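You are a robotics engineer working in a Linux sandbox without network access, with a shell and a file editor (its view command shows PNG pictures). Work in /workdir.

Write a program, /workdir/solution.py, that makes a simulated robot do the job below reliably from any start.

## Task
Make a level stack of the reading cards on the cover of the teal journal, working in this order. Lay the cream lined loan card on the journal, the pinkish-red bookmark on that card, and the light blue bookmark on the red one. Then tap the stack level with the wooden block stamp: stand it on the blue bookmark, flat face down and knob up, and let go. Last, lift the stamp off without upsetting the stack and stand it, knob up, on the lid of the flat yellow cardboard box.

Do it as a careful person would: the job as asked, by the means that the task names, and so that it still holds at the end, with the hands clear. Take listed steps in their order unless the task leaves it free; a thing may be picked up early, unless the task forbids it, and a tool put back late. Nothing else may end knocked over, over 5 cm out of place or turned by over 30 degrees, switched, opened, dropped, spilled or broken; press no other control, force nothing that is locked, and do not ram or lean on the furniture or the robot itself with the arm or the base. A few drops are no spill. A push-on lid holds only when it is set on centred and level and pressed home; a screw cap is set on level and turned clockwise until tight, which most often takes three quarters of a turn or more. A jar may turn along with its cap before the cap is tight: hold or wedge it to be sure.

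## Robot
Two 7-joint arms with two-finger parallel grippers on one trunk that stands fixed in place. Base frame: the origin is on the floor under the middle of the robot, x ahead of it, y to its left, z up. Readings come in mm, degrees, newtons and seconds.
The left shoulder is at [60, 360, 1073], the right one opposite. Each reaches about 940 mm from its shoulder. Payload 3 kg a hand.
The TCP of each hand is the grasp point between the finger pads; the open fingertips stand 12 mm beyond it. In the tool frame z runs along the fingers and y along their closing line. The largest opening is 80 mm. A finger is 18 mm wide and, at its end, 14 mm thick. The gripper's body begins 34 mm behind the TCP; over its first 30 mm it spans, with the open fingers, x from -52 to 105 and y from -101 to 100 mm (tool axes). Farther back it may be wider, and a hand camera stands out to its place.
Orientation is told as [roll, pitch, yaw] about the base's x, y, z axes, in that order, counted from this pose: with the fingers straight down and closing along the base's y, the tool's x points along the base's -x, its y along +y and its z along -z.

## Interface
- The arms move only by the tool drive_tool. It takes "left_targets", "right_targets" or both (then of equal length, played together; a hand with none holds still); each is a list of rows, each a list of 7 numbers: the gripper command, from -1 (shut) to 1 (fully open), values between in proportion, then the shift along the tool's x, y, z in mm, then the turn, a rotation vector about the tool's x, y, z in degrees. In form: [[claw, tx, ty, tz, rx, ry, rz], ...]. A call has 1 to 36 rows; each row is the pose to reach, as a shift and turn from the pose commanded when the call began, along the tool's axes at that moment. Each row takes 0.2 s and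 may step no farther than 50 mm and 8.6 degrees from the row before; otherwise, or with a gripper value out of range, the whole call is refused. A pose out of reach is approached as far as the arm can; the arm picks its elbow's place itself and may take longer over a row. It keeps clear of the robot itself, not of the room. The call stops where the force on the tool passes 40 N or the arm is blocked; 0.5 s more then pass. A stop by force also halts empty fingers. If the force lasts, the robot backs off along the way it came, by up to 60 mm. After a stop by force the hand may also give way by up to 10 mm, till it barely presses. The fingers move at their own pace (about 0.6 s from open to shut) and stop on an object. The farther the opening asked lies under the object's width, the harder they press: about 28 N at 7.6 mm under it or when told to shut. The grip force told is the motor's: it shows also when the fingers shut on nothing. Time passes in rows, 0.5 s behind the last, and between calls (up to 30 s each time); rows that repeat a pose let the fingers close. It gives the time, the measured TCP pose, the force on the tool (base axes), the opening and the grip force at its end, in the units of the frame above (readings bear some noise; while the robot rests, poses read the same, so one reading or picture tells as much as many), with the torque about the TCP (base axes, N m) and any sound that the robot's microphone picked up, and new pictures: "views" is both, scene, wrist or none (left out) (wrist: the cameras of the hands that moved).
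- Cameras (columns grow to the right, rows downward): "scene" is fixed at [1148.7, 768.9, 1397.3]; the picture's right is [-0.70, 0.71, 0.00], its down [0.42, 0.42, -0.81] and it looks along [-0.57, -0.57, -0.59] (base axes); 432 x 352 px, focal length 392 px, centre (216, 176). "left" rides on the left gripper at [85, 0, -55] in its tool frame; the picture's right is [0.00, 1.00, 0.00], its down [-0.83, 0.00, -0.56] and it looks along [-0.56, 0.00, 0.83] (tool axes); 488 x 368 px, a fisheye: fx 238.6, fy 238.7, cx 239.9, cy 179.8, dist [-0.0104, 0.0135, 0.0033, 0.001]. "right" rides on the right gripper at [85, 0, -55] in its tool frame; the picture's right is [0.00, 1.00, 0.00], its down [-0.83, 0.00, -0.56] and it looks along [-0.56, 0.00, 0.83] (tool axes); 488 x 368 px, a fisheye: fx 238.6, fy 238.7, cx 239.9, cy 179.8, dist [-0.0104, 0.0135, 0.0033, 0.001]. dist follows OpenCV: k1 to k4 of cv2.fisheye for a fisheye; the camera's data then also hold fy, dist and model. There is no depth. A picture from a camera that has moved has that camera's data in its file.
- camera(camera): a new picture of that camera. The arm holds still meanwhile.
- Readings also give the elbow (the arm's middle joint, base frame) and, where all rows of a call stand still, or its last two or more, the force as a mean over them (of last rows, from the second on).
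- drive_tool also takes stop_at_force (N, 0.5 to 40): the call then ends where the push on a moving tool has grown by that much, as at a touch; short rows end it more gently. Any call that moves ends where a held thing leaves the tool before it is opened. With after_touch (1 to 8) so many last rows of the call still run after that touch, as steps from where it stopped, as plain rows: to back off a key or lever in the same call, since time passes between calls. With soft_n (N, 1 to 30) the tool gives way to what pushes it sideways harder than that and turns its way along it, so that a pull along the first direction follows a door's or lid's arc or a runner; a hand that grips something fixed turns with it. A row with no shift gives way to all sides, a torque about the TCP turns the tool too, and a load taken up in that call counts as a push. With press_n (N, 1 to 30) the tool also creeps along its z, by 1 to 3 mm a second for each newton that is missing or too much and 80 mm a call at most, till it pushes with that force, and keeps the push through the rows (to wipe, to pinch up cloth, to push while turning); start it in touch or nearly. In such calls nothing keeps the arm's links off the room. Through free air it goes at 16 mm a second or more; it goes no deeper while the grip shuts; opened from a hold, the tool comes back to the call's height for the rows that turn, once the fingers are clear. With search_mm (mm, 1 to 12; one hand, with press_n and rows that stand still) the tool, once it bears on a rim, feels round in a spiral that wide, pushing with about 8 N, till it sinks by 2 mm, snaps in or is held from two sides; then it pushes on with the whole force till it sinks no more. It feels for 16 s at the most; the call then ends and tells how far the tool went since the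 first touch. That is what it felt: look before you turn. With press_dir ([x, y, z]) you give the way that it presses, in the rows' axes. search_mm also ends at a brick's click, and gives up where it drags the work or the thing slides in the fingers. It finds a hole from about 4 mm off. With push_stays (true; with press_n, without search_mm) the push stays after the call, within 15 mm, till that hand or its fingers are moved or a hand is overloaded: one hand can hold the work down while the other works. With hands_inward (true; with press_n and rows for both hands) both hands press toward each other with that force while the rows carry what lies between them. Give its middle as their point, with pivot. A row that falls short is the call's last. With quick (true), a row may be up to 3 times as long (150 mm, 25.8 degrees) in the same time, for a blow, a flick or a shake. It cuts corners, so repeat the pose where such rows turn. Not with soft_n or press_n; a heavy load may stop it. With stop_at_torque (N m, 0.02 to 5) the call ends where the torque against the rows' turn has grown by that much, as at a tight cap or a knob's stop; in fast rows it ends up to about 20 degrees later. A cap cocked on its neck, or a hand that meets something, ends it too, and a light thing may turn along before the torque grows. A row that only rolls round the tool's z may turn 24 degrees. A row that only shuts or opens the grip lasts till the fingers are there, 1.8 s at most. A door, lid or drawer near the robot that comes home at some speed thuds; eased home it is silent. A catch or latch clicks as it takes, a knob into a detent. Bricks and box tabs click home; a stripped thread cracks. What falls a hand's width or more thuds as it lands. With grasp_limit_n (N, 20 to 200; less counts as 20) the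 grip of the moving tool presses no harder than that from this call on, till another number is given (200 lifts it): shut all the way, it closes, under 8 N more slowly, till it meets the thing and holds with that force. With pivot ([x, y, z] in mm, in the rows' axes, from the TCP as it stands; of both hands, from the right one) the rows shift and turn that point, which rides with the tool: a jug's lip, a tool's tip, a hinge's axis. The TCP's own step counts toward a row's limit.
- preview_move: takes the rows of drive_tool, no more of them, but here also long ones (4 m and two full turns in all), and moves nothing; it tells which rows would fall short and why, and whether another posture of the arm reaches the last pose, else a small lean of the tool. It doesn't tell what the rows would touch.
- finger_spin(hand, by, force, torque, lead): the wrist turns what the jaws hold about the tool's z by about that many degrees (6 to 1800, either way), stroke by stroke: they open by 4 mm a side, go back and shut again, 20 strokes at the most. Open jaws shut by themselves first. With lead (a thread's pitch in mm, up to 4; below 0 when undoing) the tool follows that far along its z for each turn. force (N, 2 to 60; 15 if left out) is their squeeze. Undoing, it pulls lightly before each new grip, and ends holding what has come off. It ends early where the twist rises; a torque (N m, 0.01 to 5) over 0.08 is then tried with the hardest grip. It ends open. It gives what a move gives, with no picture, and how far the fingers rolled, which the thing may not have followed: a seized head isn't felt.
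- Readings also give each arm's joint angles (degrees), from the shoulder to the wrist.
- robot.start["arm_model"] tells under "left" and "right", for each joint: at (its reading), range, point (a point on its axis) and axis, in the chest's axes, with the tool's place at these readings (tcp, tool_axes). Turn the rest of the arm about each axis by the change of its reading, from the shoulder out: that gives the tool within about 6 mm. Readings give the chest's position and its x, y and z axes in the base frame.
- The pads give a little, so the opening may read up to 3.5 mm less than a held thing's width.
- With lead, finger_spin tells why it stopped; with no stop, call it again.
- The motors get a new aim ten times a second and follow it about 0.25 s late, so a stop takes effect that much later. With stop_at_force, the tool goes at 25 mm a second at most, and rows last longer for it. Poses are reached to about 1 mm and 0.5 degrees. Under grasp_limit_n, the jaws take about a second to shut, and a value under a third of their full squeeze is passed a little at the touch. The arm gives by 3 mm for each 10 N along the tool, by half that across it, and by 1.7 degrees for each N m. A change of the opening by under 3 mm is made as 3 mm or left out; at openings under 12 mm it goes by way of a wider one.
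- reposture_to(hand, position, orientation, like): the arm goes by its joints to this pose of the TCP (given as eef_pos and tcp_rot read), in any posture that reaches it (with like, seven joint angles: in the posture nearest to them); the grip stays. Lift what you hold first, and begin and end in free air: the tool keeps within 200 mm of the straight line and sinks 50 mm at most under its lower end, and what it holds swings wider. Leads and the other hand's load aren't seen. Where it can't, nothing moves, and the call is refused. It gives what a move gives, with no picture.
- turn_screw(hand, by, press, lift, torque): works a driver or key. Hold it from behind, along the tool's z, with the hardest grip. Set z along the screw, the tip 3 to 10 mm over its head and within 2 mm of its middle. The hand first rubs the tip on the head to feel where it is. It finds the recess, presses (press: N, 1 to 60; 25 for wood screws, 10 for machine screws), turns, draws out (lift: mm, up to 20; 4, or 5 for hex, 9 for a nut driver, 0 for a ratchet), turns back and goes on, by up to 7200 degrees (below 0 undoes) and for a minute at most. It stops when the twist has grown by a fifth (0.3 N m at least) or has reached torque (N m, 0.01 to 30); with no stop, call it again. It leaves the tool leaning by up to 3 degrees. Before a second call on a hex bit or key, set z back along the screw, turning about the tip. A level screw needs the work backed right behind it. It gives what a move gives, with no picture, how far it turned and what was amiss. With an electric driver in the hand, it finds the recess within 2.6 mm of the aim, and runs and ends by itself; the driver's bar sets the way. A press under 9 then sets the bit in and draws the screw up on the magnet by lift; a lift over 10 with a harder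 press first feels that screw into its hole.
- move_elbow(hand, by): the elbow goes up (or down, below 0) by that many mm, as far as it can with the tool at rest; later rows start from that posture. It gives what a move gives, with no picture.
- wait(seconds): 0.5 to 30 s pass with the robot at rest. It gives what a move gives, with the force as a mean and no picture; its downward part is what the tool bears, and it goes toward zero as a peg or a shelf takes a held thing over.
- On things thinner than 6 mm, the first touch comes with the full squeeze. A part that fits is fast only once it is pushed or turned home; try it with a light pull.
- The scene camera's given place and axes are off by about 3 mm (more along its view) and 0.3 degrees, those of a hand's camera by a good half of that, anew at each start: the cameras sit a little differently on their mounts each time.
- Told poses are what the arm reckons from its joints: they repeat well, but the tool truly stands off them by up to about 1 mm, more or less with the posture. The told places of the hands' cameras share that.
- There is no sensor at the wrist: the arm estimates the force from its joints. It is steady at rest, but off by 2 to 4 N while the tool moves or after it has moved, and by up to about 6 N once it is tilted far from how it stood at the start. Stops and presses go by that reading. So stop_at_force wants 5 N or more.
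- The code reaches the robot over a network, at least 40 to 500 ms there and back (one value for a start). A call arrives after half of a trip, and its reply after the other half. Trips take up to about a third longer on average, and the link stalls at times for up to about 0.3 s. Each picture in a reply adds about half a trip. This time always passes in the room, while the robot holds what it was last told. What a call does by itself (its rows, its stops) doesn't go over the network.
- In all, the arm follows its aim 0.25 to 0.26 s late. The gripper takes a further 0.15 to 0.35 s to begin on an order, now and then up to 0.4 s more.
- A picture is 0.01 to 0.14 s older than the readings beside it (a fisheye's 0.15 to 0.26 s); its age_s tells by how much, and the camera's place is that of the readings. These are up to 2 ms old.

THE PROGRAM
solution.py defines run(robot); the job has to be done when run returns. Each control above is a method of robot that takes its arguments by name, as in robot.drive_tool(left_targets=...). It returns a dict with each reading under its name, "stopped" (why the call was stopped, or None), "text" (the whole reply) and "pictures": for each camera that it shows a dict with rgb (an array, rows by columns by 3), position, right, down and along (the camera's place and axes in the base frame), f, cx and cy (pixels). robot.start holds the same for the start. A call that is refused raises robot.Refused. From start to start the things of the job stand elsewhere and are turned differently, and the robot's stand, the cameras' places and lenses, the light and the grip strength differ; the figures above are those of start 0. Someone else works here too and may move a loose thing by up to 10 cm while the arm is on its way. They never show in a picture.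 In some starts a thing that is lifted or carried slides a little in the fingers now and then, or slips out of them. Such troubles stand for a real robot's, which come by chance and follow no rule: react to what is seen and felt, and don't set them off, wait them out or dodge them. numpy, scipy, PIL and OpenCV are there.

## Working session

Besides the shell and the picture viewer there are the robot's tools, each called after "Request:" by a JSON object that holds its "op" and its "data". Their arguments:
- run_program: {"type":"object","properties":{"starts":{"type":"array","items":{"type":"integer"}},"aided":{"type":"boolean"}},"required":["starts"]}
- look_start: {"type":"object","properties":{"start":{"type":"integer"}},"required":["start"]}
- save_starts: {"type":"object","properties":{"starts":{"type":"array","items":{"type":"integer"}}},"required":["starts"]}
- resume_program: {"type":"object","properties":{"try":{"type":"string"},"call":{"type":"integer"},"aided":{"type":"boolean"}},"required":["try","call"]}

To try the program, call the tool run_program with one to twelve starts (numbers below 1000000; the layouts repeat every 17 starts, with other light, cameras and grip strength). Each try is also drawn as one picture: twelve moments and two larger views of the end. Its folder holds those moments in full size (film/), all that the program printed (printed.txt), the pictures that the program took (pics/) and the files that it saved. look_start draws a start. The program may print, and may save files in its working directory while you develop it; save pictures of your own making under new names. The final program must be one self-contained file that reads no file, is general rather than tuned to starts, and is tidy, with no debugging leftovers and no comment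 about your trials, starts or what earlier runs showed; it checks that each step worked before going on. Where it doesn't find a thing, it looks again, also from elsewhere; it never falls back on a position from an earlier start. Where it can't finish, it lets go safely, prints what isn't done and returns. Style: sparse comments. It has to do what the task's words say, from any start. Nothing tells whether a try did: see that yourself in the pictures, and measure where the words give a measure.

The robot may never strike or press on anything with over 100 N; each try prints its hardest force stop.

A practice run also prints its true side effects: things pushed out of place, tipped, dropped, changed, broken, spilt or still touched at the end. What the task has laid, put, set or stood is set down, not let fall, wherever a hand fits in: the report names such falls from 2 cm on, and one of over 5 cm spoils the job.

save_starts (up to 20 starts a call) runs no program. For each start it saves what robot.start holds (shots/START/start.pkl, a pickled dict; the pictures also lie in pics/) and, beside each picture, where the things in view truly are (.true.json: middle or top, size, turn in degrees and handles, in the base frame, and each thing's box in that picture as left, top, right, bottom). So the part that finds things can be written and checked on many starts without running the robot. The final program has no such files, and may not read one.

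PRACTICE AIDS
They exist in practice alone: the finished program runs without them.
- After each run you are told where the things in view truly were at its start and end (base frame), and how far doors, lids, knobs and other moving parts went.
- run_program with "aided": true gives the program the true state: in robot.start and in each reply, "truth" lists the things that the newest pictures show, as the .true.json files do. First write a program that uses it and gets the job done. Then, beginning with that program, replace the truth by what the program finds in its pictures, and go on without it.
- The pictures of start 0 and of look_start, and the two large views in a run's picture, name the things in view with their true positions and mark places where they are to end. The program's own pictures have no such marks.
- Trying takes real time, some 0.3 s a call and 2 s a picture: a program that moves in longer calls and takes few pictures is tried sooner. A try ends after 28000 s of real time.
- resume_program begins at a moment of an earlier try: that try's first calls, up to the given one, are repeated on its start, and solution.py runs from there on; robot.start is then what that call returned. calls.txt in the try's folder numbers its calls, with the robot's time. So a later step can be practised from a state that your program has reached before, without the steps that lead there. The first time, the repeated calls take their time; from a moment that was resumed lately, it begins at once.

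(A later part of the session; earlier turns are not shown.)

Request:
{"op": "run_program", "data": {"starts": [45,47,64,65,67,62,53,54,55,56,57,58]}}

```text
start 45: the program ran to its end; ended at 623 s after 343 calls; force stops 0; side effects: none; picture: runs/015_start45/film.png
truly, at the start (base frame, mm): loan card middle [566.0, 507.0, 760.0], turned 104.0 degrees; hand-bound journal middle [645.0, 249.0, 769.0], turned 106.0 degrees; wooden bookmark middle [598.0, 36.0, 761.0], turned -29.0 degrees; wooden bookmark middle [578.0, -75.0, 761.0], turned 35.0 degrees; rubber stamp middle [761.0, 135.0, 796.0], turned -124.0 degrees; book plate box middle [708.0, -252.0, 771.0], turned 53.0 degrees; tag embosser lever middle [878.0, -138.0, 979.0], turned to -0.0 degrees (shut 0.0, open 70.0); tag embosser ram middle [893.0, -137.0, 824.0], slid to -0.0 (shut -1.0, open 30.0); badge middle [806.0, -12.0, 763.0], turned -87.0 degrees; leather tag middle [839.0, -235.0, 762.0], turned -87.0 degrees; badge middle [874.0, -8.0, 763.0], turned -78.0 degrees; badge press lever middle [898.0, 113.0, 1064.0], turned to -0.0 degrees (shut 0.0, open 70.0); press-on nail set middle [776.0, 357.0, 771.0], turned -87.0 degrees; leather tag middle [933.0, -230.0, 762.0], turned -82.0 degrees; badge middle [942.0, -4.0, 763.0], turned -69.0 degrees; badge press ram middle [920.0, 114.0, 853.0], slid to -0.0 (shut -1.0, open 34.0)
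truly, at the end (base frame, mm): loan card middle [640.0, 248.0, 778.0], turned 14.0 degrees; hand-bound journal middle [645.0, 249.0, 769.0], turned 106.0 degrees; wooden bookmark middle [641.0, 246.0, 780.0], turned 13.0 degrees; wooden bookmark middle [631.0, 176.0, 772.0], turned 16.0 degrees; rubber stamp middle [761.0, 135.0, 796.0], turned -124.0 degrees; book plate box middle [708.0, -252.0, 771.0], turned 53.0 degrees
truly, parts that move: tag embosser lever turns from 0 (shut) to 70 (open) degrees: -0 at the start, -0 to -0 on the way, -0 at the end; tag embosser ram slides from -1 (shut) to 30 (open) mm: -0 at the start, -0 to -0 on the way, -0 at the end; badge press lever turns from 0 (shut) to 70 (open) degrees: -0 at the start, -0 to -0 on the way, -0 at the end; badge press ram slides from -1 (shut) to 34 (open) mm: -0 at the start, -0 to -0 on the way, -0 at the end; badge press die slide slides from 0 (shut) to 65 (open) mm: 0 at the start, 0 to 0 on the way, 0 at the end; nail lamp 60 second button slides from 0 (shut) to 3 (open) mm: -0 at the start, -0 to -0 on the way, -0 at the end; nail lamp 30 second button slides from 0 (shut) to 3 (open) mm: -0 at the start, -0 to -0 on the way, -0 at the end; book press hand wheel turns from 0 (shut) to 1080 (open) degrees: 0 at the start, 0 to 0 on the way, 0 at the end
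Setback: the blue slipped from the fingers
Setback: not found: blue
Setback: not found: blue
Setback: not found: blue
Setback: not found: blue
Setback: not found: blue
Setback: not found: blue
Setback: not found: blue
Setback: not found: blue, card
Setback: not found: blue, card
Setback: not found: blue, card
Setback: not found: blue, card
Not done: lay the blue bookmark on the red one
Not done: tap the stack with the stamp
Not done: stand the stamp on the box

start 47: the program ran to its end; ended at 1109 s after 554 calls; force stops 0; side effects: stamp tipped; picture: runs/015_start47/film.png
truly, at the start (base frame, mm): loan card middle [530.0, 473.0, 760.0], turned 144.0 degrees; hand-bound journal middle [615.0, 194.0, 769.0], turned -172.0 degrees; wooden bookmark middle [594.0, -6.0, 761.0], turned 93.0 degrees; wooden bookmark middle [750.0, -124.0, 761.0], turned -172.0 degrees; rubber stamp middle [678.0, 68.0, 796.0], turned -174.0 degrees; book plate box middle [612.0, -250.0, 771.0], turned 172.0 degrees; press-on nail set middle [760.0, 355.0, 771.0], turned -83.0 degrees; badge press lever middle [896.0, 119.0, 1064.0], turned to -0.0 degrees (shut 0.0, open 70.0); press-on nail set middle [805.0, 361.0, 771.0], turned -79.0 degrees; tag embosser lever middle [891.0, -133.0, 979.0], turned to -0.0 degrees (shut 0.0, open 70.0); press-on nail set middle [849.0, 366.0, 771.0], turned -75.0 degrees; badge press ram middle [918.0, 122.0, 853.0], slid to -0.0 (shut -1.0, open 34.0); badge middle [812.0, -11.0, 763.0], turned -83.0 degrees; badge press die slide middle [911.0, 121.0, 787.0], slid to 0.0 (shut 0.0, open 65.0)
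truly, at the end (base frame, mm): loan card middle [617.0, 195.0, 778.0], turned 98.0 degrees; hand-bound journal middle [615.0, 194.0, 769.0], turned -172.0 degrees; wooden bookmark middle [616.0, 193.0, 780.0], turned 98.0 degrees; wooden bookmark middle [612.0, 194.0, 783.0], turned -82.0 degrees; rubber stamp middle [506.0, 34.0, 766.0], turned 100.0 degrees; book plate box middle [612.0, -250.0, 771.0], turned 172.0 degrees
truly, parts that move: badge press lever turns from 0 (shut) to 70 (open) degrees: -0 at the start, -0 to -0 on the way, -0 at the end; tag embosser lever turns from 0 (shut) to 70 (open) degrees: -0 at the start, -0 to -0 on the way, -0 at the end; badge press ram slides from -1 (shut) to 34 (open) mm: -0 at the start, -0 to -0 on the way, -0 at the end; badge press die slide slides from 0 (shut) to 65 (open) mm: 0 at the start, 0 to 0 on the way, 0 at the end; nail lamp 60 second button slides from 0 (shut) to 3 (open) mm: -0 at the start, -0 to -0 on the way, -0 at the end; nail lamp 30 second button slides from 0 (shut) to 3 (open) mm: -0 at the start, -0 to -0 on the way, -0 at the end; nail lamp tray slides from 0 (shut) to 120 (open) mm: 0 at the start, 0 to 0 on the way, 0 at the end; photo printer ribbon lid turns from 0 (shut) to 100 (open) degrees: -0 at the start, -0 to -0 on the way, -0 at the end
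Setback: the stamp slipped from the fingers
Setback: the fingers met something beside the stamp
Setback: the stamp does not keep still
Setback: not found: stamp
Setback: not found: stamp
Setback: not found: stamp
Setback: not found: stamp
Setback: the fingers met something beside the stamp
Setback: not found: stamp
Setback: not found: stamp
Setback: not found: stamp
Setback: not found: stamp
Not done: stand the stamp on the box

start 64: the program ran to its end; ended at 327 s after 172 calls; force stops 0; side effects: none; picture: runs/015_start64/film.png
truly, at the start (base frame, mm): loan card middle [530.0, 473.0, 760.0], turned 144.0 degrees; hand-bound journal middle [615.0, 194.0, 769.0], turned -172.0 degrees; wooden bookmark middle [594.0, -6.0, 761.0], turned 93.0 degrees; wooden bookmark middle [750.0, -124.0, 761.0], turned -172.0 degrees; rubber stamp middle [678.0, 68.0, 796.0], turned -174.0 degrees; book plate box middle [612.0, -250.0, 771.0], turned 172.0 degrees; press-on nail set middle [760.0, 355.0, 771.0], turned -83.0 degrees; tag embosser lever middle [891.0, -133.0, 979.0], turned to -0.0 degrees (shut 0.0, open 70.0); press-on nail set middle [805.0, 361.0, 771.0], turned -79.0 degrees; press-on nail set middle [849.0, 366.0, 771.0], turned -75.0 degrees; badge press lever middle [896.0, 119.0, 1064.0], turned to -0.0 degrees (shut 0.0, open 70.0); tag embosser ram middle [907.0, -131.0, 824.0], slid to -0.0 (shut -1.0, open 30.0); badge press ram middle [918.0, 122.0, 853.0], slid to -0.0 (shut -1.0, open 34.0); nail lamp 60 second button middle [915.0, 499.0, 852.0], slid to -0.0 (shut 0.0, open 3.0); leather tag middle [858.0, -232.0, 762.0], turned -83.0 degrees; badge press die slide middle [911.0, 121.0, 787.0], slid to 0.0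 (shut 0.0, open 65.0)
truly, at the end (base frame, mm): loan card middle [616.0, 195.0, 778.0], turned 98.0 degrees; hand-bound journal middle [615.0, 194.0, 769.0], turned -172.0 degrees; wooden bookmark middle [614.0, 194.0, 780.0], turned 98.0 degrees; wooden bookmark middle [616.0, 195.0, 783.0], turned -82.0 degrees; rubber stamp middle [617.0, -252.0, 818.0], turned 148.0 degrees; book plate box middle [612.0, -251.0, 771.0], turned 172.0 degrees
truly, parts that move: tag embosser lever turns from 0 (shut) to 70 (open) degrees: -0 at the start, -0 to -0 on the way, -0 at the end; badge press lever turns from 0 (shut) to 70 (open) degrees: -0 at the start, -0 to -0 on the way, -0 at the end; tag embosser ram slides from -1 (shut) to 30 (open) mm: -0 at the start, -0 to -0 on the way, -0 at the end; badge press ram slides from -1 (shut) to 34 (open) mm: -0 at the start, -0 to -0 on the way, -0 at the end; nail lamp 60 second button slides from 0 (shut) to 3 (open) mm: -0 at the start, -0 to -0 on the way, -0 at the end; badge press die slide slides from 0 (shut) to 65 (open) mm: 0 at the start, 0 to 0 on the way, 0 at the end; book press hand wheel turns from 0 (shut) to 1080 (open) degrees: 0 at the start, 0 to 0 on the way, 0 at the end; nail lamp 30 second button slides from 0 (shut) to 3 (open) mm: -0 at the start, -0 to -0 on the way, -0 at the end

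start 65: the program ran to its end; ended at 398 s after 206 calls; force stops 0; side effects: none; picture: runs/015_start65/film.png
truly, at the start (base frame, mm): loan card middle [762.0, 467.0, 760.0], turned 103.0 degrees; hand-bound journal middle [652.0, 279.0, 769.0], turned 136.0 degrees; wooden bookmark middle [789.0, 65.0, 761.0], turned 107.0 degrees; wooden bookmark middle [627.0, -81.0, 761.0], turned -94.0 degrees; rubber stamp middle [836.0, 192.0, 796.0], turned 113.0 degrees; book plate box middle [717.0, -75.0, 771.0], turned -179.0 degrees; press-on nail set middle [809.0, 287.0, 771.0], turned -88.0 degrees; press-on nail set middle [854.0, 289.0, 771.0], turned -84.0 degrees; badge middle [832.0, -82.0, 763.0], turned -88.0 degrees; tag embosser lever middle [901.0, -210.0, 979.0], turned to -0.0 degrees (shut 0.0, open 70.0); press-on nail set middle [899.0, 291.0, 771.0], turned -80.0 degrees; tag embosser ram middle [917.0, -209.0, 824.0], slid to -0.0 (shut -1.0, open 30.0); badge middle [900.0, -80.0, 763.0], turned -79.0 degrees; nail lamp 60 second button middle [974.0, 418.0, 852.0], slid to -0.0 (shut 0.0, open 3.0); badge press lever middle [926.0, 41.0, 1064.0], turned to -0.0 degrees (shut 0.0, open 70.0); leather tag middle [860.0, -306.0, 762.0], turned -88.0 degrees
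truly, at the end (base frame, mm): loan card middle [651.0, 279.0, 778.0], turned 53.0 degrees; hand-bound journal middle [652.0, 279.0, 769.0], turned 136.0 degrees; wooden bookmark middle [636.0, 281.0, 780.0], turned 56.0 degrees; wooden bookmark middle [633.0, 279.0, 783.0], turned -124.0 degrees; rubber stamp middle [716.0, -75.0, 818.0], turned 31.0 degrees; book plate box middle [717.0, -75.0, 771.0], turned -179.0 degrees
truly, parts that move: tag embosser lever turns from 0 (shut) to 70 (open) degrees: -0 at the start, -0 to -0 on the way, -0 at the end; tag embosser ram slides from -1 (shut) to 30 (open) mm: -0 at the start, -0 to -0 on the way, -0 at the end; nail lamp 60 second button slides from 0 (shut) to 3 (open) mm: -0 at the start, -0 to -0 on the way, -0 at the end; badge press lever turns from 0 (shut) to 70 (open) degrees: -0 at the start, -0 to -0 on the way, -0 at the end; badge press ram slides from -1 (shut) to 34 (open) mm: -0 at the start, -0 to -0 on the way, -0 at the end; badge press die slide slides from 0 (shut) to 65 (open) mm: 0 at the start, 0 to 0 on the way, 0 at the end; nail lamp 30 second button slides from 0 (shut) to 3 (open) mm: -0 at the start, -0 to -0 on the way, -0 at the end; book press hand wheel turns from 0 (shut) to 1080 (open) degrees: 0 at the start, 0 to 0 on the way, 0 at the end
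Setback: the stamp slipped from the fingers

start 67: the program ran to its end; ended at 313 s after 159 calls; force stops 2, the hardest at 40 N; side effects: none; picture: runs/015_start67/film.png
truly, at the start (base frame, mm): loan card middle [708.0, 402.0, 760.0], turned -157.0 degrees; hand-bound journal middle [653.0, 242.0, 769.0], turned 127.0 degrees; wooden bookmark middle [630.0, -84.0, 761.0], turned 155.0 degrees; wooden bookmark middle [580.0, -180.0, 761.0], turned -173.0 degrees; rubber stamp middle [835.0, -91.0, 796.0], turned 75.0 degrees; book plate box middle [640.0, -300.0, 771.0], turned -108.0 degrees; tag embosser lever middle [870.0, -312.0, 979.0], turned to -0.0 degrees (shut 0.0, open 70.0); badge middle [819.0, -176.0, 763.0], turned -96.0 degrees; tag embosser ram middle [885.0, -313.0, 824.0], slid to -0.0 (shut -1.0, open 30.0); leather tag middle [815.0, -402.0, 762.0], turned -96.0 degrees; badge press lever middle [929.0, -67.0, 1064.0], turned to -0.0 degrees (shut 0.0, open 70.0); press-on nail set middle [847.0, 193.0, 771.0], turned -96.0 degrees; badge middle [886.0, -183.0, 763.0], turned -87.0 degrees; press-on nail set middle [892.0, 189.0, 771.0], turned -92.0 degrees; badge press ram middle [951.0, -69.0, 853.0], slid to -0.0 (shut -1.0, open 34.0); leather tag middle [910.0, -411.0, 762.0], turned -91.0 degrees
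truly, at the end (base frame, mm): loan card middle [658.0, 245.0, 778.0], turned 37.0 degrees; hand-bound journal middle [653.0, 242.0, 769.0], turned 127.0 degrees; wooden bookmark middle [659.0, 244.0, 780.0], turned -143.0 degrees; wooden bookmark middle [659.0, 244.0, 783.0], turned -143.0 degrees; rubber stamp middle [637.0, -300.0, 818.0], turned 73.0 degrees; book plate box middle [640.0, -300.0, 771.0], turned -108.0 degrees
truly, parts that move: tag embosser lever turns from 0 (shut) to 70 (open) degrees: -0 at the start, -0 to -0 on the way, -0 at the end; tag embosser ram slides from -1 (shut) to 30 (open) mm: -0 at the start, -0 to -0 on the way, -0 at the end; badge press lever turns from 0 (shut) to 70 (open) degrees: -0 at the start, -0 to -0 on the way, -0 at the end; badge press ram slides from -1 (shut) to 34 (open) mm: -0 at the start, -0 to -0 on the way, -0 at the end; badge press die slide slides from 0 (shut) to 65 (open) mm: 0 at the start, 0 to 0 on the way, 0 at the end; nail lamp 60 second button slides from 0 (shut) to 3 (open) mm: -0 at the start, -0 to -0 on the way, -0 at the end; nail lamp 30 second button slides from 0 (shut) to 3 (open) mm: -0 at the start, -0 to -0 on the way, -0 at the end; book press hand wheel turns from 0 (shut) to 1080 (open) degrees: 0 at the start, 0 to 0 on the way, 0 at the end

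start 62: the program ran to its end; ended at 337 s after 155 calls; force stops 0; side effects: none; picture: runs/015_start62/film.png
truly, at the start (base frame, mm): loan card middle [566.0, 507.0, 760.0], turned 104.0 degrees; hand-bound journal middle [645.0, 249.0, 769.0], turned 106.0 degrees; wooden bookmark middle [598.0, 36.0, 761.0], turned -29.0 degrees; wooden bookmark middle [578.0, -76.0, 761.0], turned 35.0 degrees; rubber stamp middle [761.0, 135.0, 796.0], turned -124.0 degrees; book plate box middle [708.0, -252.0, 771.0], turned 53.0 degrees; press-on nail set middle [776.0, 357.0, 771.0], turned -87.0 degrees; tag embosser lever middle [878.0, -138.0, 979.0], turned to -0.0 degrees (shut 0.0, open 70.0); badge middle [806.0, -12.0, 763.0], turned -87.0 degrees; press-on nail set middle [821.0, 359.0, 771.0], turned -83.0 degrees; tag embosser ram middle [893.0, -137.0, 824.0], slid to -0.0 (shut -1.0, open 30.0); leather tag middle [839.0, -236.0, 762.0], turned -87.0 degrees; press-on nail set middle [866.0, 362.0, 771.0], turned -79.0 degrees; badge press lever middle [898.0, 113.0, 1064.0], turned to -0.0 degrees (shut 0.0, open 70.0); badge middle [874.0, -8.0, 763.0], turned -78.0 degrees
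truly, at the end (base frame, mm): loan card middle [637.0, 245.0, 778.0], turned 17.0 degrees; hand-bound journal middle [645.0, 249.0, 769.0], turned 106.0 degrees; wooden bookmark middle [638.0, 245.0, 780.0], turned 16.0 degrees; wooden bookmark middle [638.0, 247.0, 783.0], turned 16.0 degrees; rubber stamp middle [709.0, -253.0, 818.0], turned -158.0 degrees; book plate box middle [708.0, -252.0, 771.0], turned 52.0 degrees
truly, parts that move: tag embosser lever turns from 0 (shut) to 70 (open) degrees: -0 at the start, -0 to -0 on the way, -0 at the end; tag embosser ram slides from -1 (shut) to 30 (open) mm: -0 at the start, -0 to -0 on the way, -0 at the end; badge press lever turns from 0 (shut) to 70 (open) degrees: -0 at the start, -0 to -0 on the way, -0 at the end; badge press ram slides from -1 (shut) to 34 (open) mm: -0 at the start, -0 to -0 on the way, -0 at the end; badge press die slide slides from 0 (shut) to 65 (open) mm: 0 at the start, 0 to 0 on the way, 0 at the end; nail lamp 60 second button slides from 0 (shut) to 3 (open) mm: -0 at the start, -0 to -0 on the way, -0 at the end; nail lamp 30 second button slides from 0 (shut) to 3 (open) mm: -0 at the start, -0 to -0 on the way, -0 at the end; book press hand wheel turns from 0 (shut) to 1080 (open) degrees: 0 at the start, 0 to 0 on the way, 0 at the end

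start 53: the program ran to its end; ended at 365 s after 162 calls; force stops 0; side effects: none; picture: runs/015_start53/film.png
truly, at the start (base frame, mm): loan card middle [608.0, 291.0, 760.0], turned -142.0 degrees; hand-bound journal middle [583.0, 38.0, 769.0], turned -168.0 degrees; wooden bookmark middle [730.0, -98.0, 761.0], turned 81.0 degrees; wooden bookmark middle [614.0, -247.0, 761.0], turned -125.0 degrees; rubber stamp middle [781.0, 82.0, 796.0], turned -140.0 degrees; book plate box middle [708.0, -484.0, 771.0], turned 22.0 degrees; press-on nail set middle [800.0, 286.0, 771.0], turned -86.0 degrees; badge press lever middle [928.0, 45.0, 1064.0], turned to -0.0 degrees (shut 0.0, open 70.0); press-on nail set middle [845.0, 289.0, 771.0], turned -82.0 degrees; badge press ram middle [949.0, 46.0, 853.0], slid to -0.0 (shut -1.0, open 34.0); badge middle [839.0, -82.0, 763.0], turned -86.0 degrees; press-on nail set middle [890.0, 293.0, 771.0], turned -78.0 degrees; badge press die slide middle [942.0, 46.0, 787.0], slid to 0.0 (shut 0.0, open 65.0); tag embosser lever middle [913.0, -207.0, 979.0], turned to -0.0 degrees (shut 0.0, open 70.0)
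truly, at the end (base frame, mm): loan card middle [583.0, 42.0, 778.0], turned 102.0 degrees; hand-bound journal middle [583.0, 38.0, 769.0], turned -168.0 degrees; wooden bookmark middle [576.0, 42.0, 780.0], turned 102.0 degrees; wooden bookmark middle [576.0, 42.0, 783.0], turned -78.0 degrees; rubber stamp middle [709.0, -485.0, 818.0], turned -67.0 degrees; book plate box middle [708.0, -484.0, 771.0], turned 22.0 degrees
truly, parts that move: badge press lever turns from 0 (shut) to 70 (open) degrees: -0 at the start, -0 to -0 on the way, -0 at the end; badge press ram slides from -1 (shut) to 34 (open) mm: -0 at the start, -0 to -0 on the way, -0 at the end; badge press die slide slides from 0 (shut) to 65 (open) mm: 0 at the start, 0 to 0 on the way, 0 at the end; tag embosser lever turns from 0 (shut) to 70 (open) degrees: -0 at the start, -0 to -0 on the way, -0 at the end; nail lamp 60 second button slides from 0 (shut) to 3 (open) mm: -0 at the start, -0 to -0 on the way, -0 at the end; nail lamp 30 second button slides from 0 (shut) to 3 (open) mm: -0 at the start, -0 to -0 on the way, -0 at the end; nail lamp tray slides from 0 (shut) to 120 (open) mm: 0 at the start, 0 to 0 on the way, 0 at the end; photo printer ribbon lid turns from 0 (shut) to 100 (open) degrees: -0 at the start, -0 to -0 on the way, -0 at the end

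start 54: the program ran to its end; ended at 333 s after 168 calls; force stops 0; side effects: none; picture: runs/015_start54/film.png
truly, at the start (base frame, mm): loan card middle [698.0, 347.0, 760.0], turned 164.0 degrees; hand-bound journal middle [680.0, -44.0, 769.0], turned 172.0 degrees; wooden bookmark middle [560.0, 49.0, 761.0], turned 94.0 degrees; wooden bookmark middle [658.0, -194.0, 761.0], turned 117.0 degrees; rubber stamp middle [871.0, 282.0, 796.0], turned -151.0 degrees; book plate box middle [664.0, -464.0, 771.0], turned 124.0 degrees; tag embosser lever middle [856.0, -319.0, 979.0], turned to -0.0 degrees (shut 0.0, open 70.0); badge middle [804.0, -184.0, 763.0], turned -96.0 degrees; press-on nail set middle [830.0, 186.0, 771.0], turned -96.0 degrees; tag embosser ram middle [871.0, -321.0, 824.0], slid to -0.0 (shut -1.0, open 30.0); leather tag middle [802.0, -410.0, 762.0], turned -96.0 degrees; press-on nail set middle [875.0, 181.0, 771.0], turned -92.0 degrees; badge middle [872.0, -190.0, 763.0], turned -87.0 degrees; press-on nail set middle [919.0, 177.0, 771.0], turned -88.0 degrees; leather tag middle [897.0, -419.0, 762.0], turned -91.0 degrees; badge press lever middle [914.0, -74.0, 1064.0], turned to -0.0 degrees (shut 0.0, open 70.0)
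truly, at the end (base frame, mm): loan card middle [677.0, -47.0, 778.0], turned 82.0 degrees; hand-bound journal middle [680.0, -44.0, 769.0], turned 172.0 degrees; wooden bookmark middle [675.0, -47.0, 780.0], turned 82.0 degrees; wooden bookmark middle [675.0, -49.0, 783.0], turned 82.0 degrees; rubber stamp middle [662.0, -464.0, 818.0], turned -87.0 degrees; book plate box middle [664.0, -464.0, 771.0], turned 124.0 degrees
truly, parts that move: tag embosser lever turns from 0 (shut) to 70 (open) degrees: -0 at the start, -0 to -0 on the way, -0 at the end; tag embosser ram slides from -1 (shut) to 30 (open) mm: -0 at the start, -0 to -0 on the way, -0 at the end; badge press lever turns from 0 (shut) to 70 (open) degrees: -0 at the start, -0 to -0 on the way, -0 at the end; badge press ram slides from -1 (shut) to 34 (open) mm: -0 at the start, -0 to -0 on the way, -0 at the end; badge press die slide slides from 0 (shut) to 65 (open) mm: 0 at the start, 0 to 0 on the way, 0 at the end; nail lamp 60 second button slides from 0 (shut) to 3 (open) mm: -0 at the start, -0 to -0 on the way, -0 at the end; nail lamp 30 second button slides from 0 (shut) to 3 (open) mm: -0 at the start, -0 to -0 on the way, -0 at the end; book press hand wheel turns from 0 (shut) to 1080 (open) degrees: 0 at the start, 0 to 0 on the way, 0 at the end
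Setback: the fingers met something beside the red

start 55: the program ran to its end; ended at 923 s after 423 calls; force stops 0; side effects: stamp tipped; picture: runs/015_start55/film.png
truly, at the start (base frame, mm): loan card middle [728.0, 483.0, 760.0], turned -45.0 degrees; hand-bound journal middle [646.0, 172.0, 769.0], turned 177.0 degrees; wooden bookmark middle [745.0, 149.0, 761.0], turned 93.0 degrees; wooden bookmark middle [697.0, -178.0, 761.0], turned 116.0 degrees; rubber stamp middle [791.0, 144.0, 796.0], turned 175.0 degrees; book plate box middle [661.0, -404.0, 771.0], turned 92.0 degrees; tag embosser lever middle [885.0, -196.0, 979.0], turned to -0.0 degrees (shut 0.0, open 70.0); badge middle [812.0, -70.0, 763.0], turned -87.0 degrees; tag embosser ram middle [900.0, -195.0, 824.0], slid to -0.0 (shut -1.0, open 30.0); leather tag middle [846.0, -294.0, 762.0], turned -87.0 degrees; badge middle [880.0, -66.0, 763.0], turned -78.0 degrees
truly, at the end (base frame, mm): loan card middle [647.0, 173.0, 778.0], turned -93.0 degrees; hand-bound journal middle [646.0, 172.0, 769.0], turned 177.0 degrees; wooden bookmark middle [644.0, 171.0, 780.0], turned 87.0 degrees; wooden bookmark middle [641.0, 168.0, 783.0], turned 87.0 degrees; rubber stamp middle [696.0, -319.0, 781.0], turned -64.0 degrees; book plate box middle [661.0, -404.0, 771.0], turned 92.0 degrees
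truly, parts that move: tag embosser lever turns from 0 (shut) to 70 (open) degrees: -0 at the start, -0 to -0 on the way, -0 at the end; tag embosser ram slides from -1 (shut) to 30 (open) mm: -0 at the start, -0 to -0 on the way, 0 at the end; badge press lever turns from 0 (shut) to 70 (open) degrees: -0 at the start, -0 to -0 on the way, -0 at the end; badge press ram slides from -1 (shut) to 34 (open) mm: -0 at the start, -0 to -0 on the way, -0 at the end; badge press die slide slides from 0 (shut) to 65 (open) mm: 0 at the start, 0 to 0 on the way, 0 at the end; nail lamp 60 second button slides from 0 (shut) to 3 (open) mm: -0 at the start, -0 to -0 on the way, -0 at the end; nail lamp 30 second button slides from 0 (shut) to 3 (open) mm: -0 at the start, -0 to -0 on the way, -0 at the end; nail lamp tray slides from 0 (shut) to 120 (open) mm: 0 at the start, 0 to 0 on the way, 0 at the end
Setback: the fingers met something beside the stamp
Setback: the stamp slipped from the fingers
Setback: not found: stamp
Setback: not found: stamp
Setback: not found: stamp
Setback: not found: stamp
Setback: not found: stamp
Setback: not found: stamp
Setback: not found: stamp
Setback: not found: stamp
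Setback: not found: stamp
Setback: not found: stamp
Not done: stand the stamp on the box

start 56: the program ran to its end; ended at 419 s after 207 calls; force stops 0; side effects: none; picture: runs/015_start56/film.png
truly, at the start (base frame, mm): loan card middle [582.0, 425.0, 760.0], turned -46.0 degrees; hand-bound journal middle [577.0, 189.0, 769.0], turned -175.0 degrees; wooden bookmark middle [608.0, -41.0, 761.0], turned 169.0 degrees; wooden bookmark middle [577.0, -162.0, 761.0], turned 172.0 degrees; rubber stamp middle [813.0, 109.0, 796.0], turned -79.0 degrees; book plate box middle [731.0, -477.0, 771.0], turned 128.0 degrees; press-on nail set middle [792.0, 303.0, 771.0], turned -90.0 degrees; badge press lever middle [901.0, 53.0, 1064.0], turned to -0.0 degrees (shut 0.0, open 70.0); press-on nail set middle [837.0, 303.0, 771.0], turned -86.0 degrees; tag embosser lever middle [868.0, -197.0, 979.0], turned to -0.0 degrees (shut 0.0, open 70.0); press-on nail set middle [882.0, 303.0, 771.0], turned -82.0 degrees; badge press ram middle [922.0, 53.0, 853.0], slid to -0.0 (shut -1.0, open 34.0); leather tag middle [824.0, -292.0, 762.0], turned -90.0 degrees; nail lamp 60 second button middle [961.0, 428.0, 852.0], slid to -0.0 (shut 0.0, open 3.0); badge press die slide middle [916.0, 53.0, 787.0], slid to 0.0 (shut 0.0, open 65.0); tag embosser ram middle [883.0, -197.0, 824.0], slid to -0.0 (shut -1.0, open 30.0)
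truly, at the end (base frame, mm): loan card middle [578.0, 183.0, 778.0], turned -85.0 degrees; hand-bound journal middle [577.0, 189.0, 769.0], turned -175.0 degrees; wooden bookmark middle [578.0, 186.0, 780.0], turned -85.0 degrees; wooden bookmark middle [577.0, 186.0, 783.0], turned -85.0 degrees; rubber stamp middle [722.0, -483.0, 818.0], turned 126.0 degrees; book plate box middle [732.0, -477.0, 771.0], turned 128.0 degrees
truly, parts that move: badge press lever turns from 0 (shut) to 70 (open) degrees: -0 at the start, -0 to -0 on the way, -0 at the end; tag embosser lever turns from 0 (shut) to 70 (open) degrees: -0 at the start, -0 to -0 on the way, -0 at the end; badge press ram slides from -1 (shut) to 34 (open) mm: -0 at the start, -0 to -0 on the way, -0 at the end; nail lamp 60 second button slides from 0 (shut) to 3 (open) mm: -0 at the start, -0 to -0 on the way, -0 at the end; badge press die slide slides from 0 (shut) to 65 (open) mm: 0 at the start, 0 to 0 on the way, 0 at the end; tag embosser ram slides from -1 (shut) to 30 (open) mm: -0 at the start, -0 to -0 on the way, -0 at the end; nail lamp 30 second button slides from 0 (shut) to 3 (open) mm: -0 at the start, -0 to -0 on the way, -0 at the end; book press hand wheel turns from 0 (shut) to 1080 (open) degrees: 0 at the start, 0 to 0 on the way, 0 at the end
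Setback: the card slipped from the fingers
Setback: the fingers met something beside the red

start 57: the program ran to its end; ended at 321 s after 153 calls; force stops 0; side effects: none; picture: runs/015_start57/film.png
truly, at the start (base frame, mm): loan card middle [672.0, 365.0, 760.0], turned -28.0 degrees; hand-bound journal middle [784.0, 87.0, 769.0], turned 92.0 degrees; wooden bookmark middle [706.0, -89.0, 761.0], turned 60.0 degrees; wooden bookmark middle [613.0, -189.0, 761.0], turned 178.0 degrees; rubber stamp middle [939.0, 164.0, 796.0], turned 145.0 degrees; book plate box middle [753.0, -335.0, 771.0], turned -12.0 degrees; press-on nail set middle [828.0, 265.0, 771.0], turned -88.0 degrees; press-on nail set middle [873.0, 266.0, 771.0], turned -84.0 degrees; press-on nail set middle [918.0, 268.0, 771.0], turned -80.0 degrees; badge press lever middle [945.0, 19.0, 1064.0], turned to -0.0 degrees (shut 0.0, open 70.0); nail lamp 60 second button middle [993.0, 396.0, 852.0], slid to -0.0 (shut 0.0, open 3.0)
truly, at the end (base frame, mm): loan card middle [778.0, 82.0, 778.0], turned 2.0 degrees; hand-bound journal middle [784.0, 87.0, 769.0], turned 92.0 degrees; wooden bookmark middle [779.0, 80.0, 780.0], turned 1.0 degrees; wooden bookmark middle [779.0, 79.0, 783.0], turned -179.0 degrees; rubber stamp middle [752.0, -333.0, 818.0], turned -133.0 degrees; book plate box middle [754.0, -335.0, 771.0], turned -12.0 degrees
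truly, parts that move: badge press lever turns from 0 (shut) to 70 (open) degrees: -0 at the start, -0 to -0 on the way, -0 at the end; nail lamp 60 second button slides from 0 (shut) to 3 (open) mm: -0 at the start, -0 to -0 on the way, -0 at the end; badge press ram slides from -1 (shut) to 34 (open) mm: -0 at the start, -0 to -0 on the way, -0 at the end; badge press die slide slides from 0 (shut) to 65 (open) mm: 0 at the start, 0 to 0 on the way, 0 at the end; tag embosser lever turns from 0 (shut) to 70 (open) degrees: -0 at the start, -0 to -0 on the way, -0 at the end; nail lamp 30 second button slides from 0 (shut) to 3 (open) mm: -0 at the start, -0 to -0 on the way, -0 at the end; nail lamp tray slides from 0 (shut) to 120 (open) mm: 0 at the start, 0 to 0 on the way, 0 at the end; tag embosser ram slides from -1 (shut) to 30 (open) mm: -0 at the start, -0 to -0 on the way, -0 at the end

start 58: the program ran to its end; ended at 511 s after 211 calls; force stops 0; side effects: none; picture: runs/015_start58/film.png
truly, at the start (base frame, mm): loan card middle [602.0, 357.0, 760.0], turned -145.0 degrees; hand-bound journal middle [632.0, 194.0, 769.0], turned -8.0 degrees; wooden bookmark middle [698.0, 17.0, 761.0], turned 90.0 degrees; wooden bookmark middle [719.0, -131.0, 761.0], turned -55.0 degrees; rubber stamp middle [803.0, 90.0, 796.0], turned 45.0 degrees; book plate box middle [714.0, -349.0, 771.0], turned 46.0 degrees; tag embosser lever middle [905.0, -181.0, 979.0], turned to -0.0 degrees (shut 0.0, open 70.0); press-on nail set middle [826.0, 319.0, 771.0], turned -89.0 degrees; leather tag middle [862.0, -276.0, 762.0], turned -89.0 degrees; badge middle [840.0, -51.0, 763.0], turned -89.0 degrees
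truly, at the end (base frame, mm): loan card middle [636.0, 197.0, 778.0], turned 81.0 degrees; hand-bound journal middle [632.0, 194.0, 769.0], turned -8.0 degrees; wooden bookmark middle [634.0, 197.0, 780.0], turned 81.0 degrees; wooden bookmark middle [637.0, 197.0, 783.0], turned 80.0 degrees; rubber stamp middle [715.0, -351.0, 818.0], turned 16.0 degrees; book plate box middle [715.0, -349.0, 771.0], turned 46.0 degrees
truly, parts that move: tag embosser lever turns from 0 (shut) to 70 (open) degrees: -0 at the start, -0 to -0 on the way, -0 at the end; badge press lever turns from 0 (shut) to 70 (open) degrees: -0 at the start, -0 to -0 on the way, -0 at the end; badge press ram slides from -1 (shut) to 34 (open) mm: -0 at the start, -0 to -0 on the way, -0 at the end; badge press die slide slides from 0 (shut) to 65 (open) mm: 0 at the start, 0 to 0 on the way, 0 at the end; nail lamp 60 second button slides from 0 (shut) to 3 (open) mm: -0 at the start, -0 to -0 on the way, -0 at the end; nail lamp 30 second button slides from 0 (shut) to 3 (open) mm: -0 at the start, -0 to -0 on the way, -0 at the end; tag embosser ram slides from -1 (shut) to 30 (open) mm: -0 at the start, -0 to -0 on the way, -0 at the end; book press hand wheel turns from 0 (shut) to 1080 (open) degrees: 0 at the start, 0 to 0 on the way, 0 at the end
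Setback: the stamp slipped from the fingers
```

```bash
cd /workdir; cat dev/show.sh; for s in 47 55 45; do echo == $s; grep -nE 'slipped|Setback' runs/015_start$s/log.txt | head -4; done; n=$(grep -n 'slipped' runs/015_start47/log.txt | head -1 | cut -d: -f1); sed -n "$((n-8)),$((n+95))p" runs/015_start47/log.txt | grep -vE 'picture|flat|1050\.|1060\.|1090\.|1049\.|1059\.|1089\.' | cut -c1-190
```

```text
#!/bin/bash
# dev/show.sh RUN FROM TO [grep -v pattern]: compact log between call numbers
f=/workdir/runs/$1/log.txt; [ -f $f ] || f=/workdir/runs/$1/printed.txt
awk -v a=$2 -v b=$3 '{ if (match($0,/^\[[0-9]+/)) n=substr($0,2,RLENGTH-1)+0; if (n>=a && n<=b) print }' $f | grep -v "picture\|${4:-route}" | sed -E "s/np.float64//g; s/  +/ /g; s/\[ /[/g; s/'press_n': /P/; s/'stop_at_force': /S/; s/stopped in row ([0-9]+) \([a-z]+ hand\): the force on the tool changed.*/T\1/; s/ [0-9]+s\]/]/; s/\.0?([] ,])/\1/g" | cut -c1-170
== 47
319:[159 327s] Setback: the stamp slipped from the fingers
372:[194 388s] Setback: the fingers met something beside the stamp
495:[259 504s] Setback: the stamp does not keep still
545:[292 566s] Setback: not found: stamp
== 55
224:[114 267s] Setback: the fingers met something beside the stamp
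307:[167 383s] Setback: the stamp slipped from the fingers
349:[194 423s] Setback: not found: stamp
386:[215 476s] Setback: not found: stamp
== 45
194:[97 220s] Setback: the blue slipped from the fingers
272:[123 255s] Setback: not found: blue
340:[144 291s] Setback: not found: blue
394:[165 325s] Setback: not found: blue
[154 316s] stamp 0.58 [612.  194.2 784.5 100. ]
[155 318s] l 1  [606.  208.2 897.6 -65.1  14.9   0. ] gap 59.6 F [1 1 2] q [ -9  16  23 130  13  26 -63] 
[156 321s] l 12 {'stop_at_force': 6} [612.5 194.4 845.1 -65.1  15.    0.1] gap 59.6 F [0 0 1] q [ -6  25  21 128  10  20 -61] 
[157 323s] l 5  [612.4 194.5 844.8 -65.1  14.9   0.1] gap 23.1 F [0 1 1] q [ -6  25  21 128  10  20 -61] 
[158 324s] l 4  [611.8 194.1 869.  -65.1  14.9   0. ] gap 23.1 F [0 1 0] q [ -6  21  22 129  10  22 -61] 
[158 324s] route 1 [[612.0, 194.0, 869.0, -65.0], [612.0, -29.0, 866.0, -59.0], [613.0, -253.0, 862.0, -53.0]] 24.0 144.0
[159 327s] l 14  [613.7  20.9 867.7 -60.4  15.1   0.1] gap 0.0 F [0 2 1] q [ 16  30  15 115   1  23 -33] stopped in row 11 (left hand): the held thing left the tool; the commanded pose is no
[159 327s] Setback: the stamp slipped from the fingers
[160 329s] l 5  [613.9  21.2 867.5 -60.5  15.2   0.1] gap 60.3 F [0 1 2] q [ 16  30  15 115   1  23 -34] 
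[161 331s] l 6  [606.8  32.4 915.4 -60.5  15.1  -0. ] gap 60.3 F [0 1 1] q [ 14  23  17 118   3  28 -35] 
[162 333s] l 6  [607.2  31.8 966.  -60.5  15.1  -0. ] gap 60.3 F [0 2 1] q [ 13  18  18 117   4  34 -35] 
[165 342s] l 9  [ 485.1  244.3 1100.7    0.1    0.1    0.1] gap 80.0 F [0 2 1] q [ -3 -21  17 135   6  65  10] 
[175 354s] r 9  [ 484.9 -244.5 1099.2    0.1   -0.1    0.1] gap 80.0 F [-1 -2 -1] q [  3 -20  11 135   4  64  12] 
[185 364s] stamp 0.02 [661.6 230.7 784.5 102. ]
[185 364s] stamp 0.4 [ 882.5 -160.5  760.2    3. ]
[185 364s] plan stamp right 10.4 [ 0.  0. 60.  0. 30.  0.] 60 [ 613. -253.  782.] 442
[186 375s] r 21  [ 849.3 -163.2  880.6    2.7   30.     0.2] gap 80.0 F [-1 -1  0] q [ 15  50  -1  82 -14  19  24] 
[187 377s] r 5  [ 849.3 -163.5  880.7    2.8   30.     0.2] gap 60.1 F [-1 -1  0] q [ 15  50  -1  82 -14  19  24] 
[188 377s] stamp 0.28 [ 899.5 -185.5  760.2    7. ]
[188 377s] route 1 [[849.0, -164.0, 881.0, 3.0], [834.0, -164.0, 921.0, 3.0], [819.0, -164.0, 961.0, 3.0]] 0.5 24.0
[189 380s] r 7  [ 818.9 -164.1  960.9    2.7   30.     0.2] gap 60.1 F [ 0 -1  0] q [ 14  37   1  92 -16  22  24] 
[190 380s] stamp 0.43 [ 888.5 -158.5  760.2    4. ]
[190 380s] route 1 [[819.0, -164.0, 961.0, 3.0], [834.0, -164.0, 921.0, 3.0], [849.0, -164.0, 881.0, 3.0]] 0.5 24.0
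[191 382s] r 7  [ 849.7 -163.5  880.3    2.8   30.     0.2] gap 60.1 F [ 0 -2  0] q [ 14  50   0  82 -16  20  24] 
[192 384s] r 1  [ 857.3 -161.4  868.4    4.2   29.7   -0.3] gap 60.1 F [1 0 0] q [ 13  53   1  78 -16  20  22] 
[193 387s] r 12 {'stop_at_force': 6} [ 881.4 -160.2  827.5    4.1   30.1    0.3] gap 60.1 F [ 0 -1  1] q [ 13  63   1  67 -15  21  21] stopped in row 12 (right hand): the force on the tool c
[194 388s] r 2 {'stop_at_force': 6} [ 881.5 -160.   827.5    3.7   30.3    0.5] gap 60.1 F [-1 -1  1] q [ 13  62   1  67 -14  21  21] stopped in row 2 (right hand): the force on the tool cha
[194 388s] Setback: the fingers met something beside the stamp
[195 390s] r 6  [ 855.5 -162.2  870.1    3.8   30.2    0. ] gap 60.1 F [-1 -1  0] q [ 14  52   0  79 -15  19  23] 
[196 392s] r 6  [ 856.2 -162.1  920.5    3.8   30.1   -0. ] gap 60.1 F [ 0 -1  0] q [ 13  47   1  80 -14  23  22] 
[198 399s] l 8  [ 449.9  289.4 1110.5   -0.2    0.1   -0. ] gap 80.0 F [-1  2  0] q [-16 -31  23 141  12  68  -1] 
[200 401s] l 6  [ 620.1  230.7 1068.6    0.2   -0.2    0. ] gap 80.0 F [1 0 2] q [-17   6  31 113  -3  63  16] 
[202 404s] l 6  [ 619.9  431.  1070.5    0.2   -0.2   -0.1] gap 80.0 F [0 2 1] q [-27   3  20 115  -1  62  -6] 
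[204 406s] l 6  [ 571.1  630.3 1070.4   -0.2    0.3   -0.2] gap 80.0 F [1 2 1] q [-36   5   9 112   0  62 -28] 
[209 413s] r 8  [ 450.4 -289.5 1109.8   -0.1   -0.2   -0.1] gap 80.0 F [-1 -1  0] q [ -7 -29  16 141   8  68   3] 
[211 415s] r 6  [ 620.1 -230.6 1069.9   -0.1    0.1   -0.1] gap 80.0 F [-1 -2  0] q [ -7   5  21 113  -2  62  15] 
[213 417s] r 6  [ 620.5 -429.8 1069.8    0.     0.1    0.1] gap 80.0 F [ 0 -1  0] q [-18   3  11 115   0  62  -7] 
[215 420s] r 6  [ 570.3 -630.7 1070.8   -0.     0.1    0. ] gap 80.0 F [-1 -1  0] q [-28   5   0 112   0  63 -28] 
[219 422s] stamp 0.38 [ 894.5 -163.   760.2    3. ]
[219 422s] plan stamp right 14.6 [ 0.  0. 60. 30. 30.  0.] 60 [ 613. -253.  782.] 411
[219 422s] route 150 [[420.0, -570.0, 1061.0, -0.0], [568.0, -375.0, 971.0, 17.0], [857.0, -179.0, 881.0, 33.0]] 5.0 11.0
[220 436s] r 22  [ 855.  -178.4  878.7   33.1   29.6    0.3] gap 80.0 F [-1  0  0] q [  0  52  16  80   1  22 -27] 
[221 438s] r 5  [ 855.6 -177.5  877.9   33.1   29.6    0.3] gap 60.1 F [-1  0  0] q [  0  52  16  80   1  22 -27] 
[222 438s] stamp 0.26 [ 967.6 -278.7  760.2   -2. ]
```

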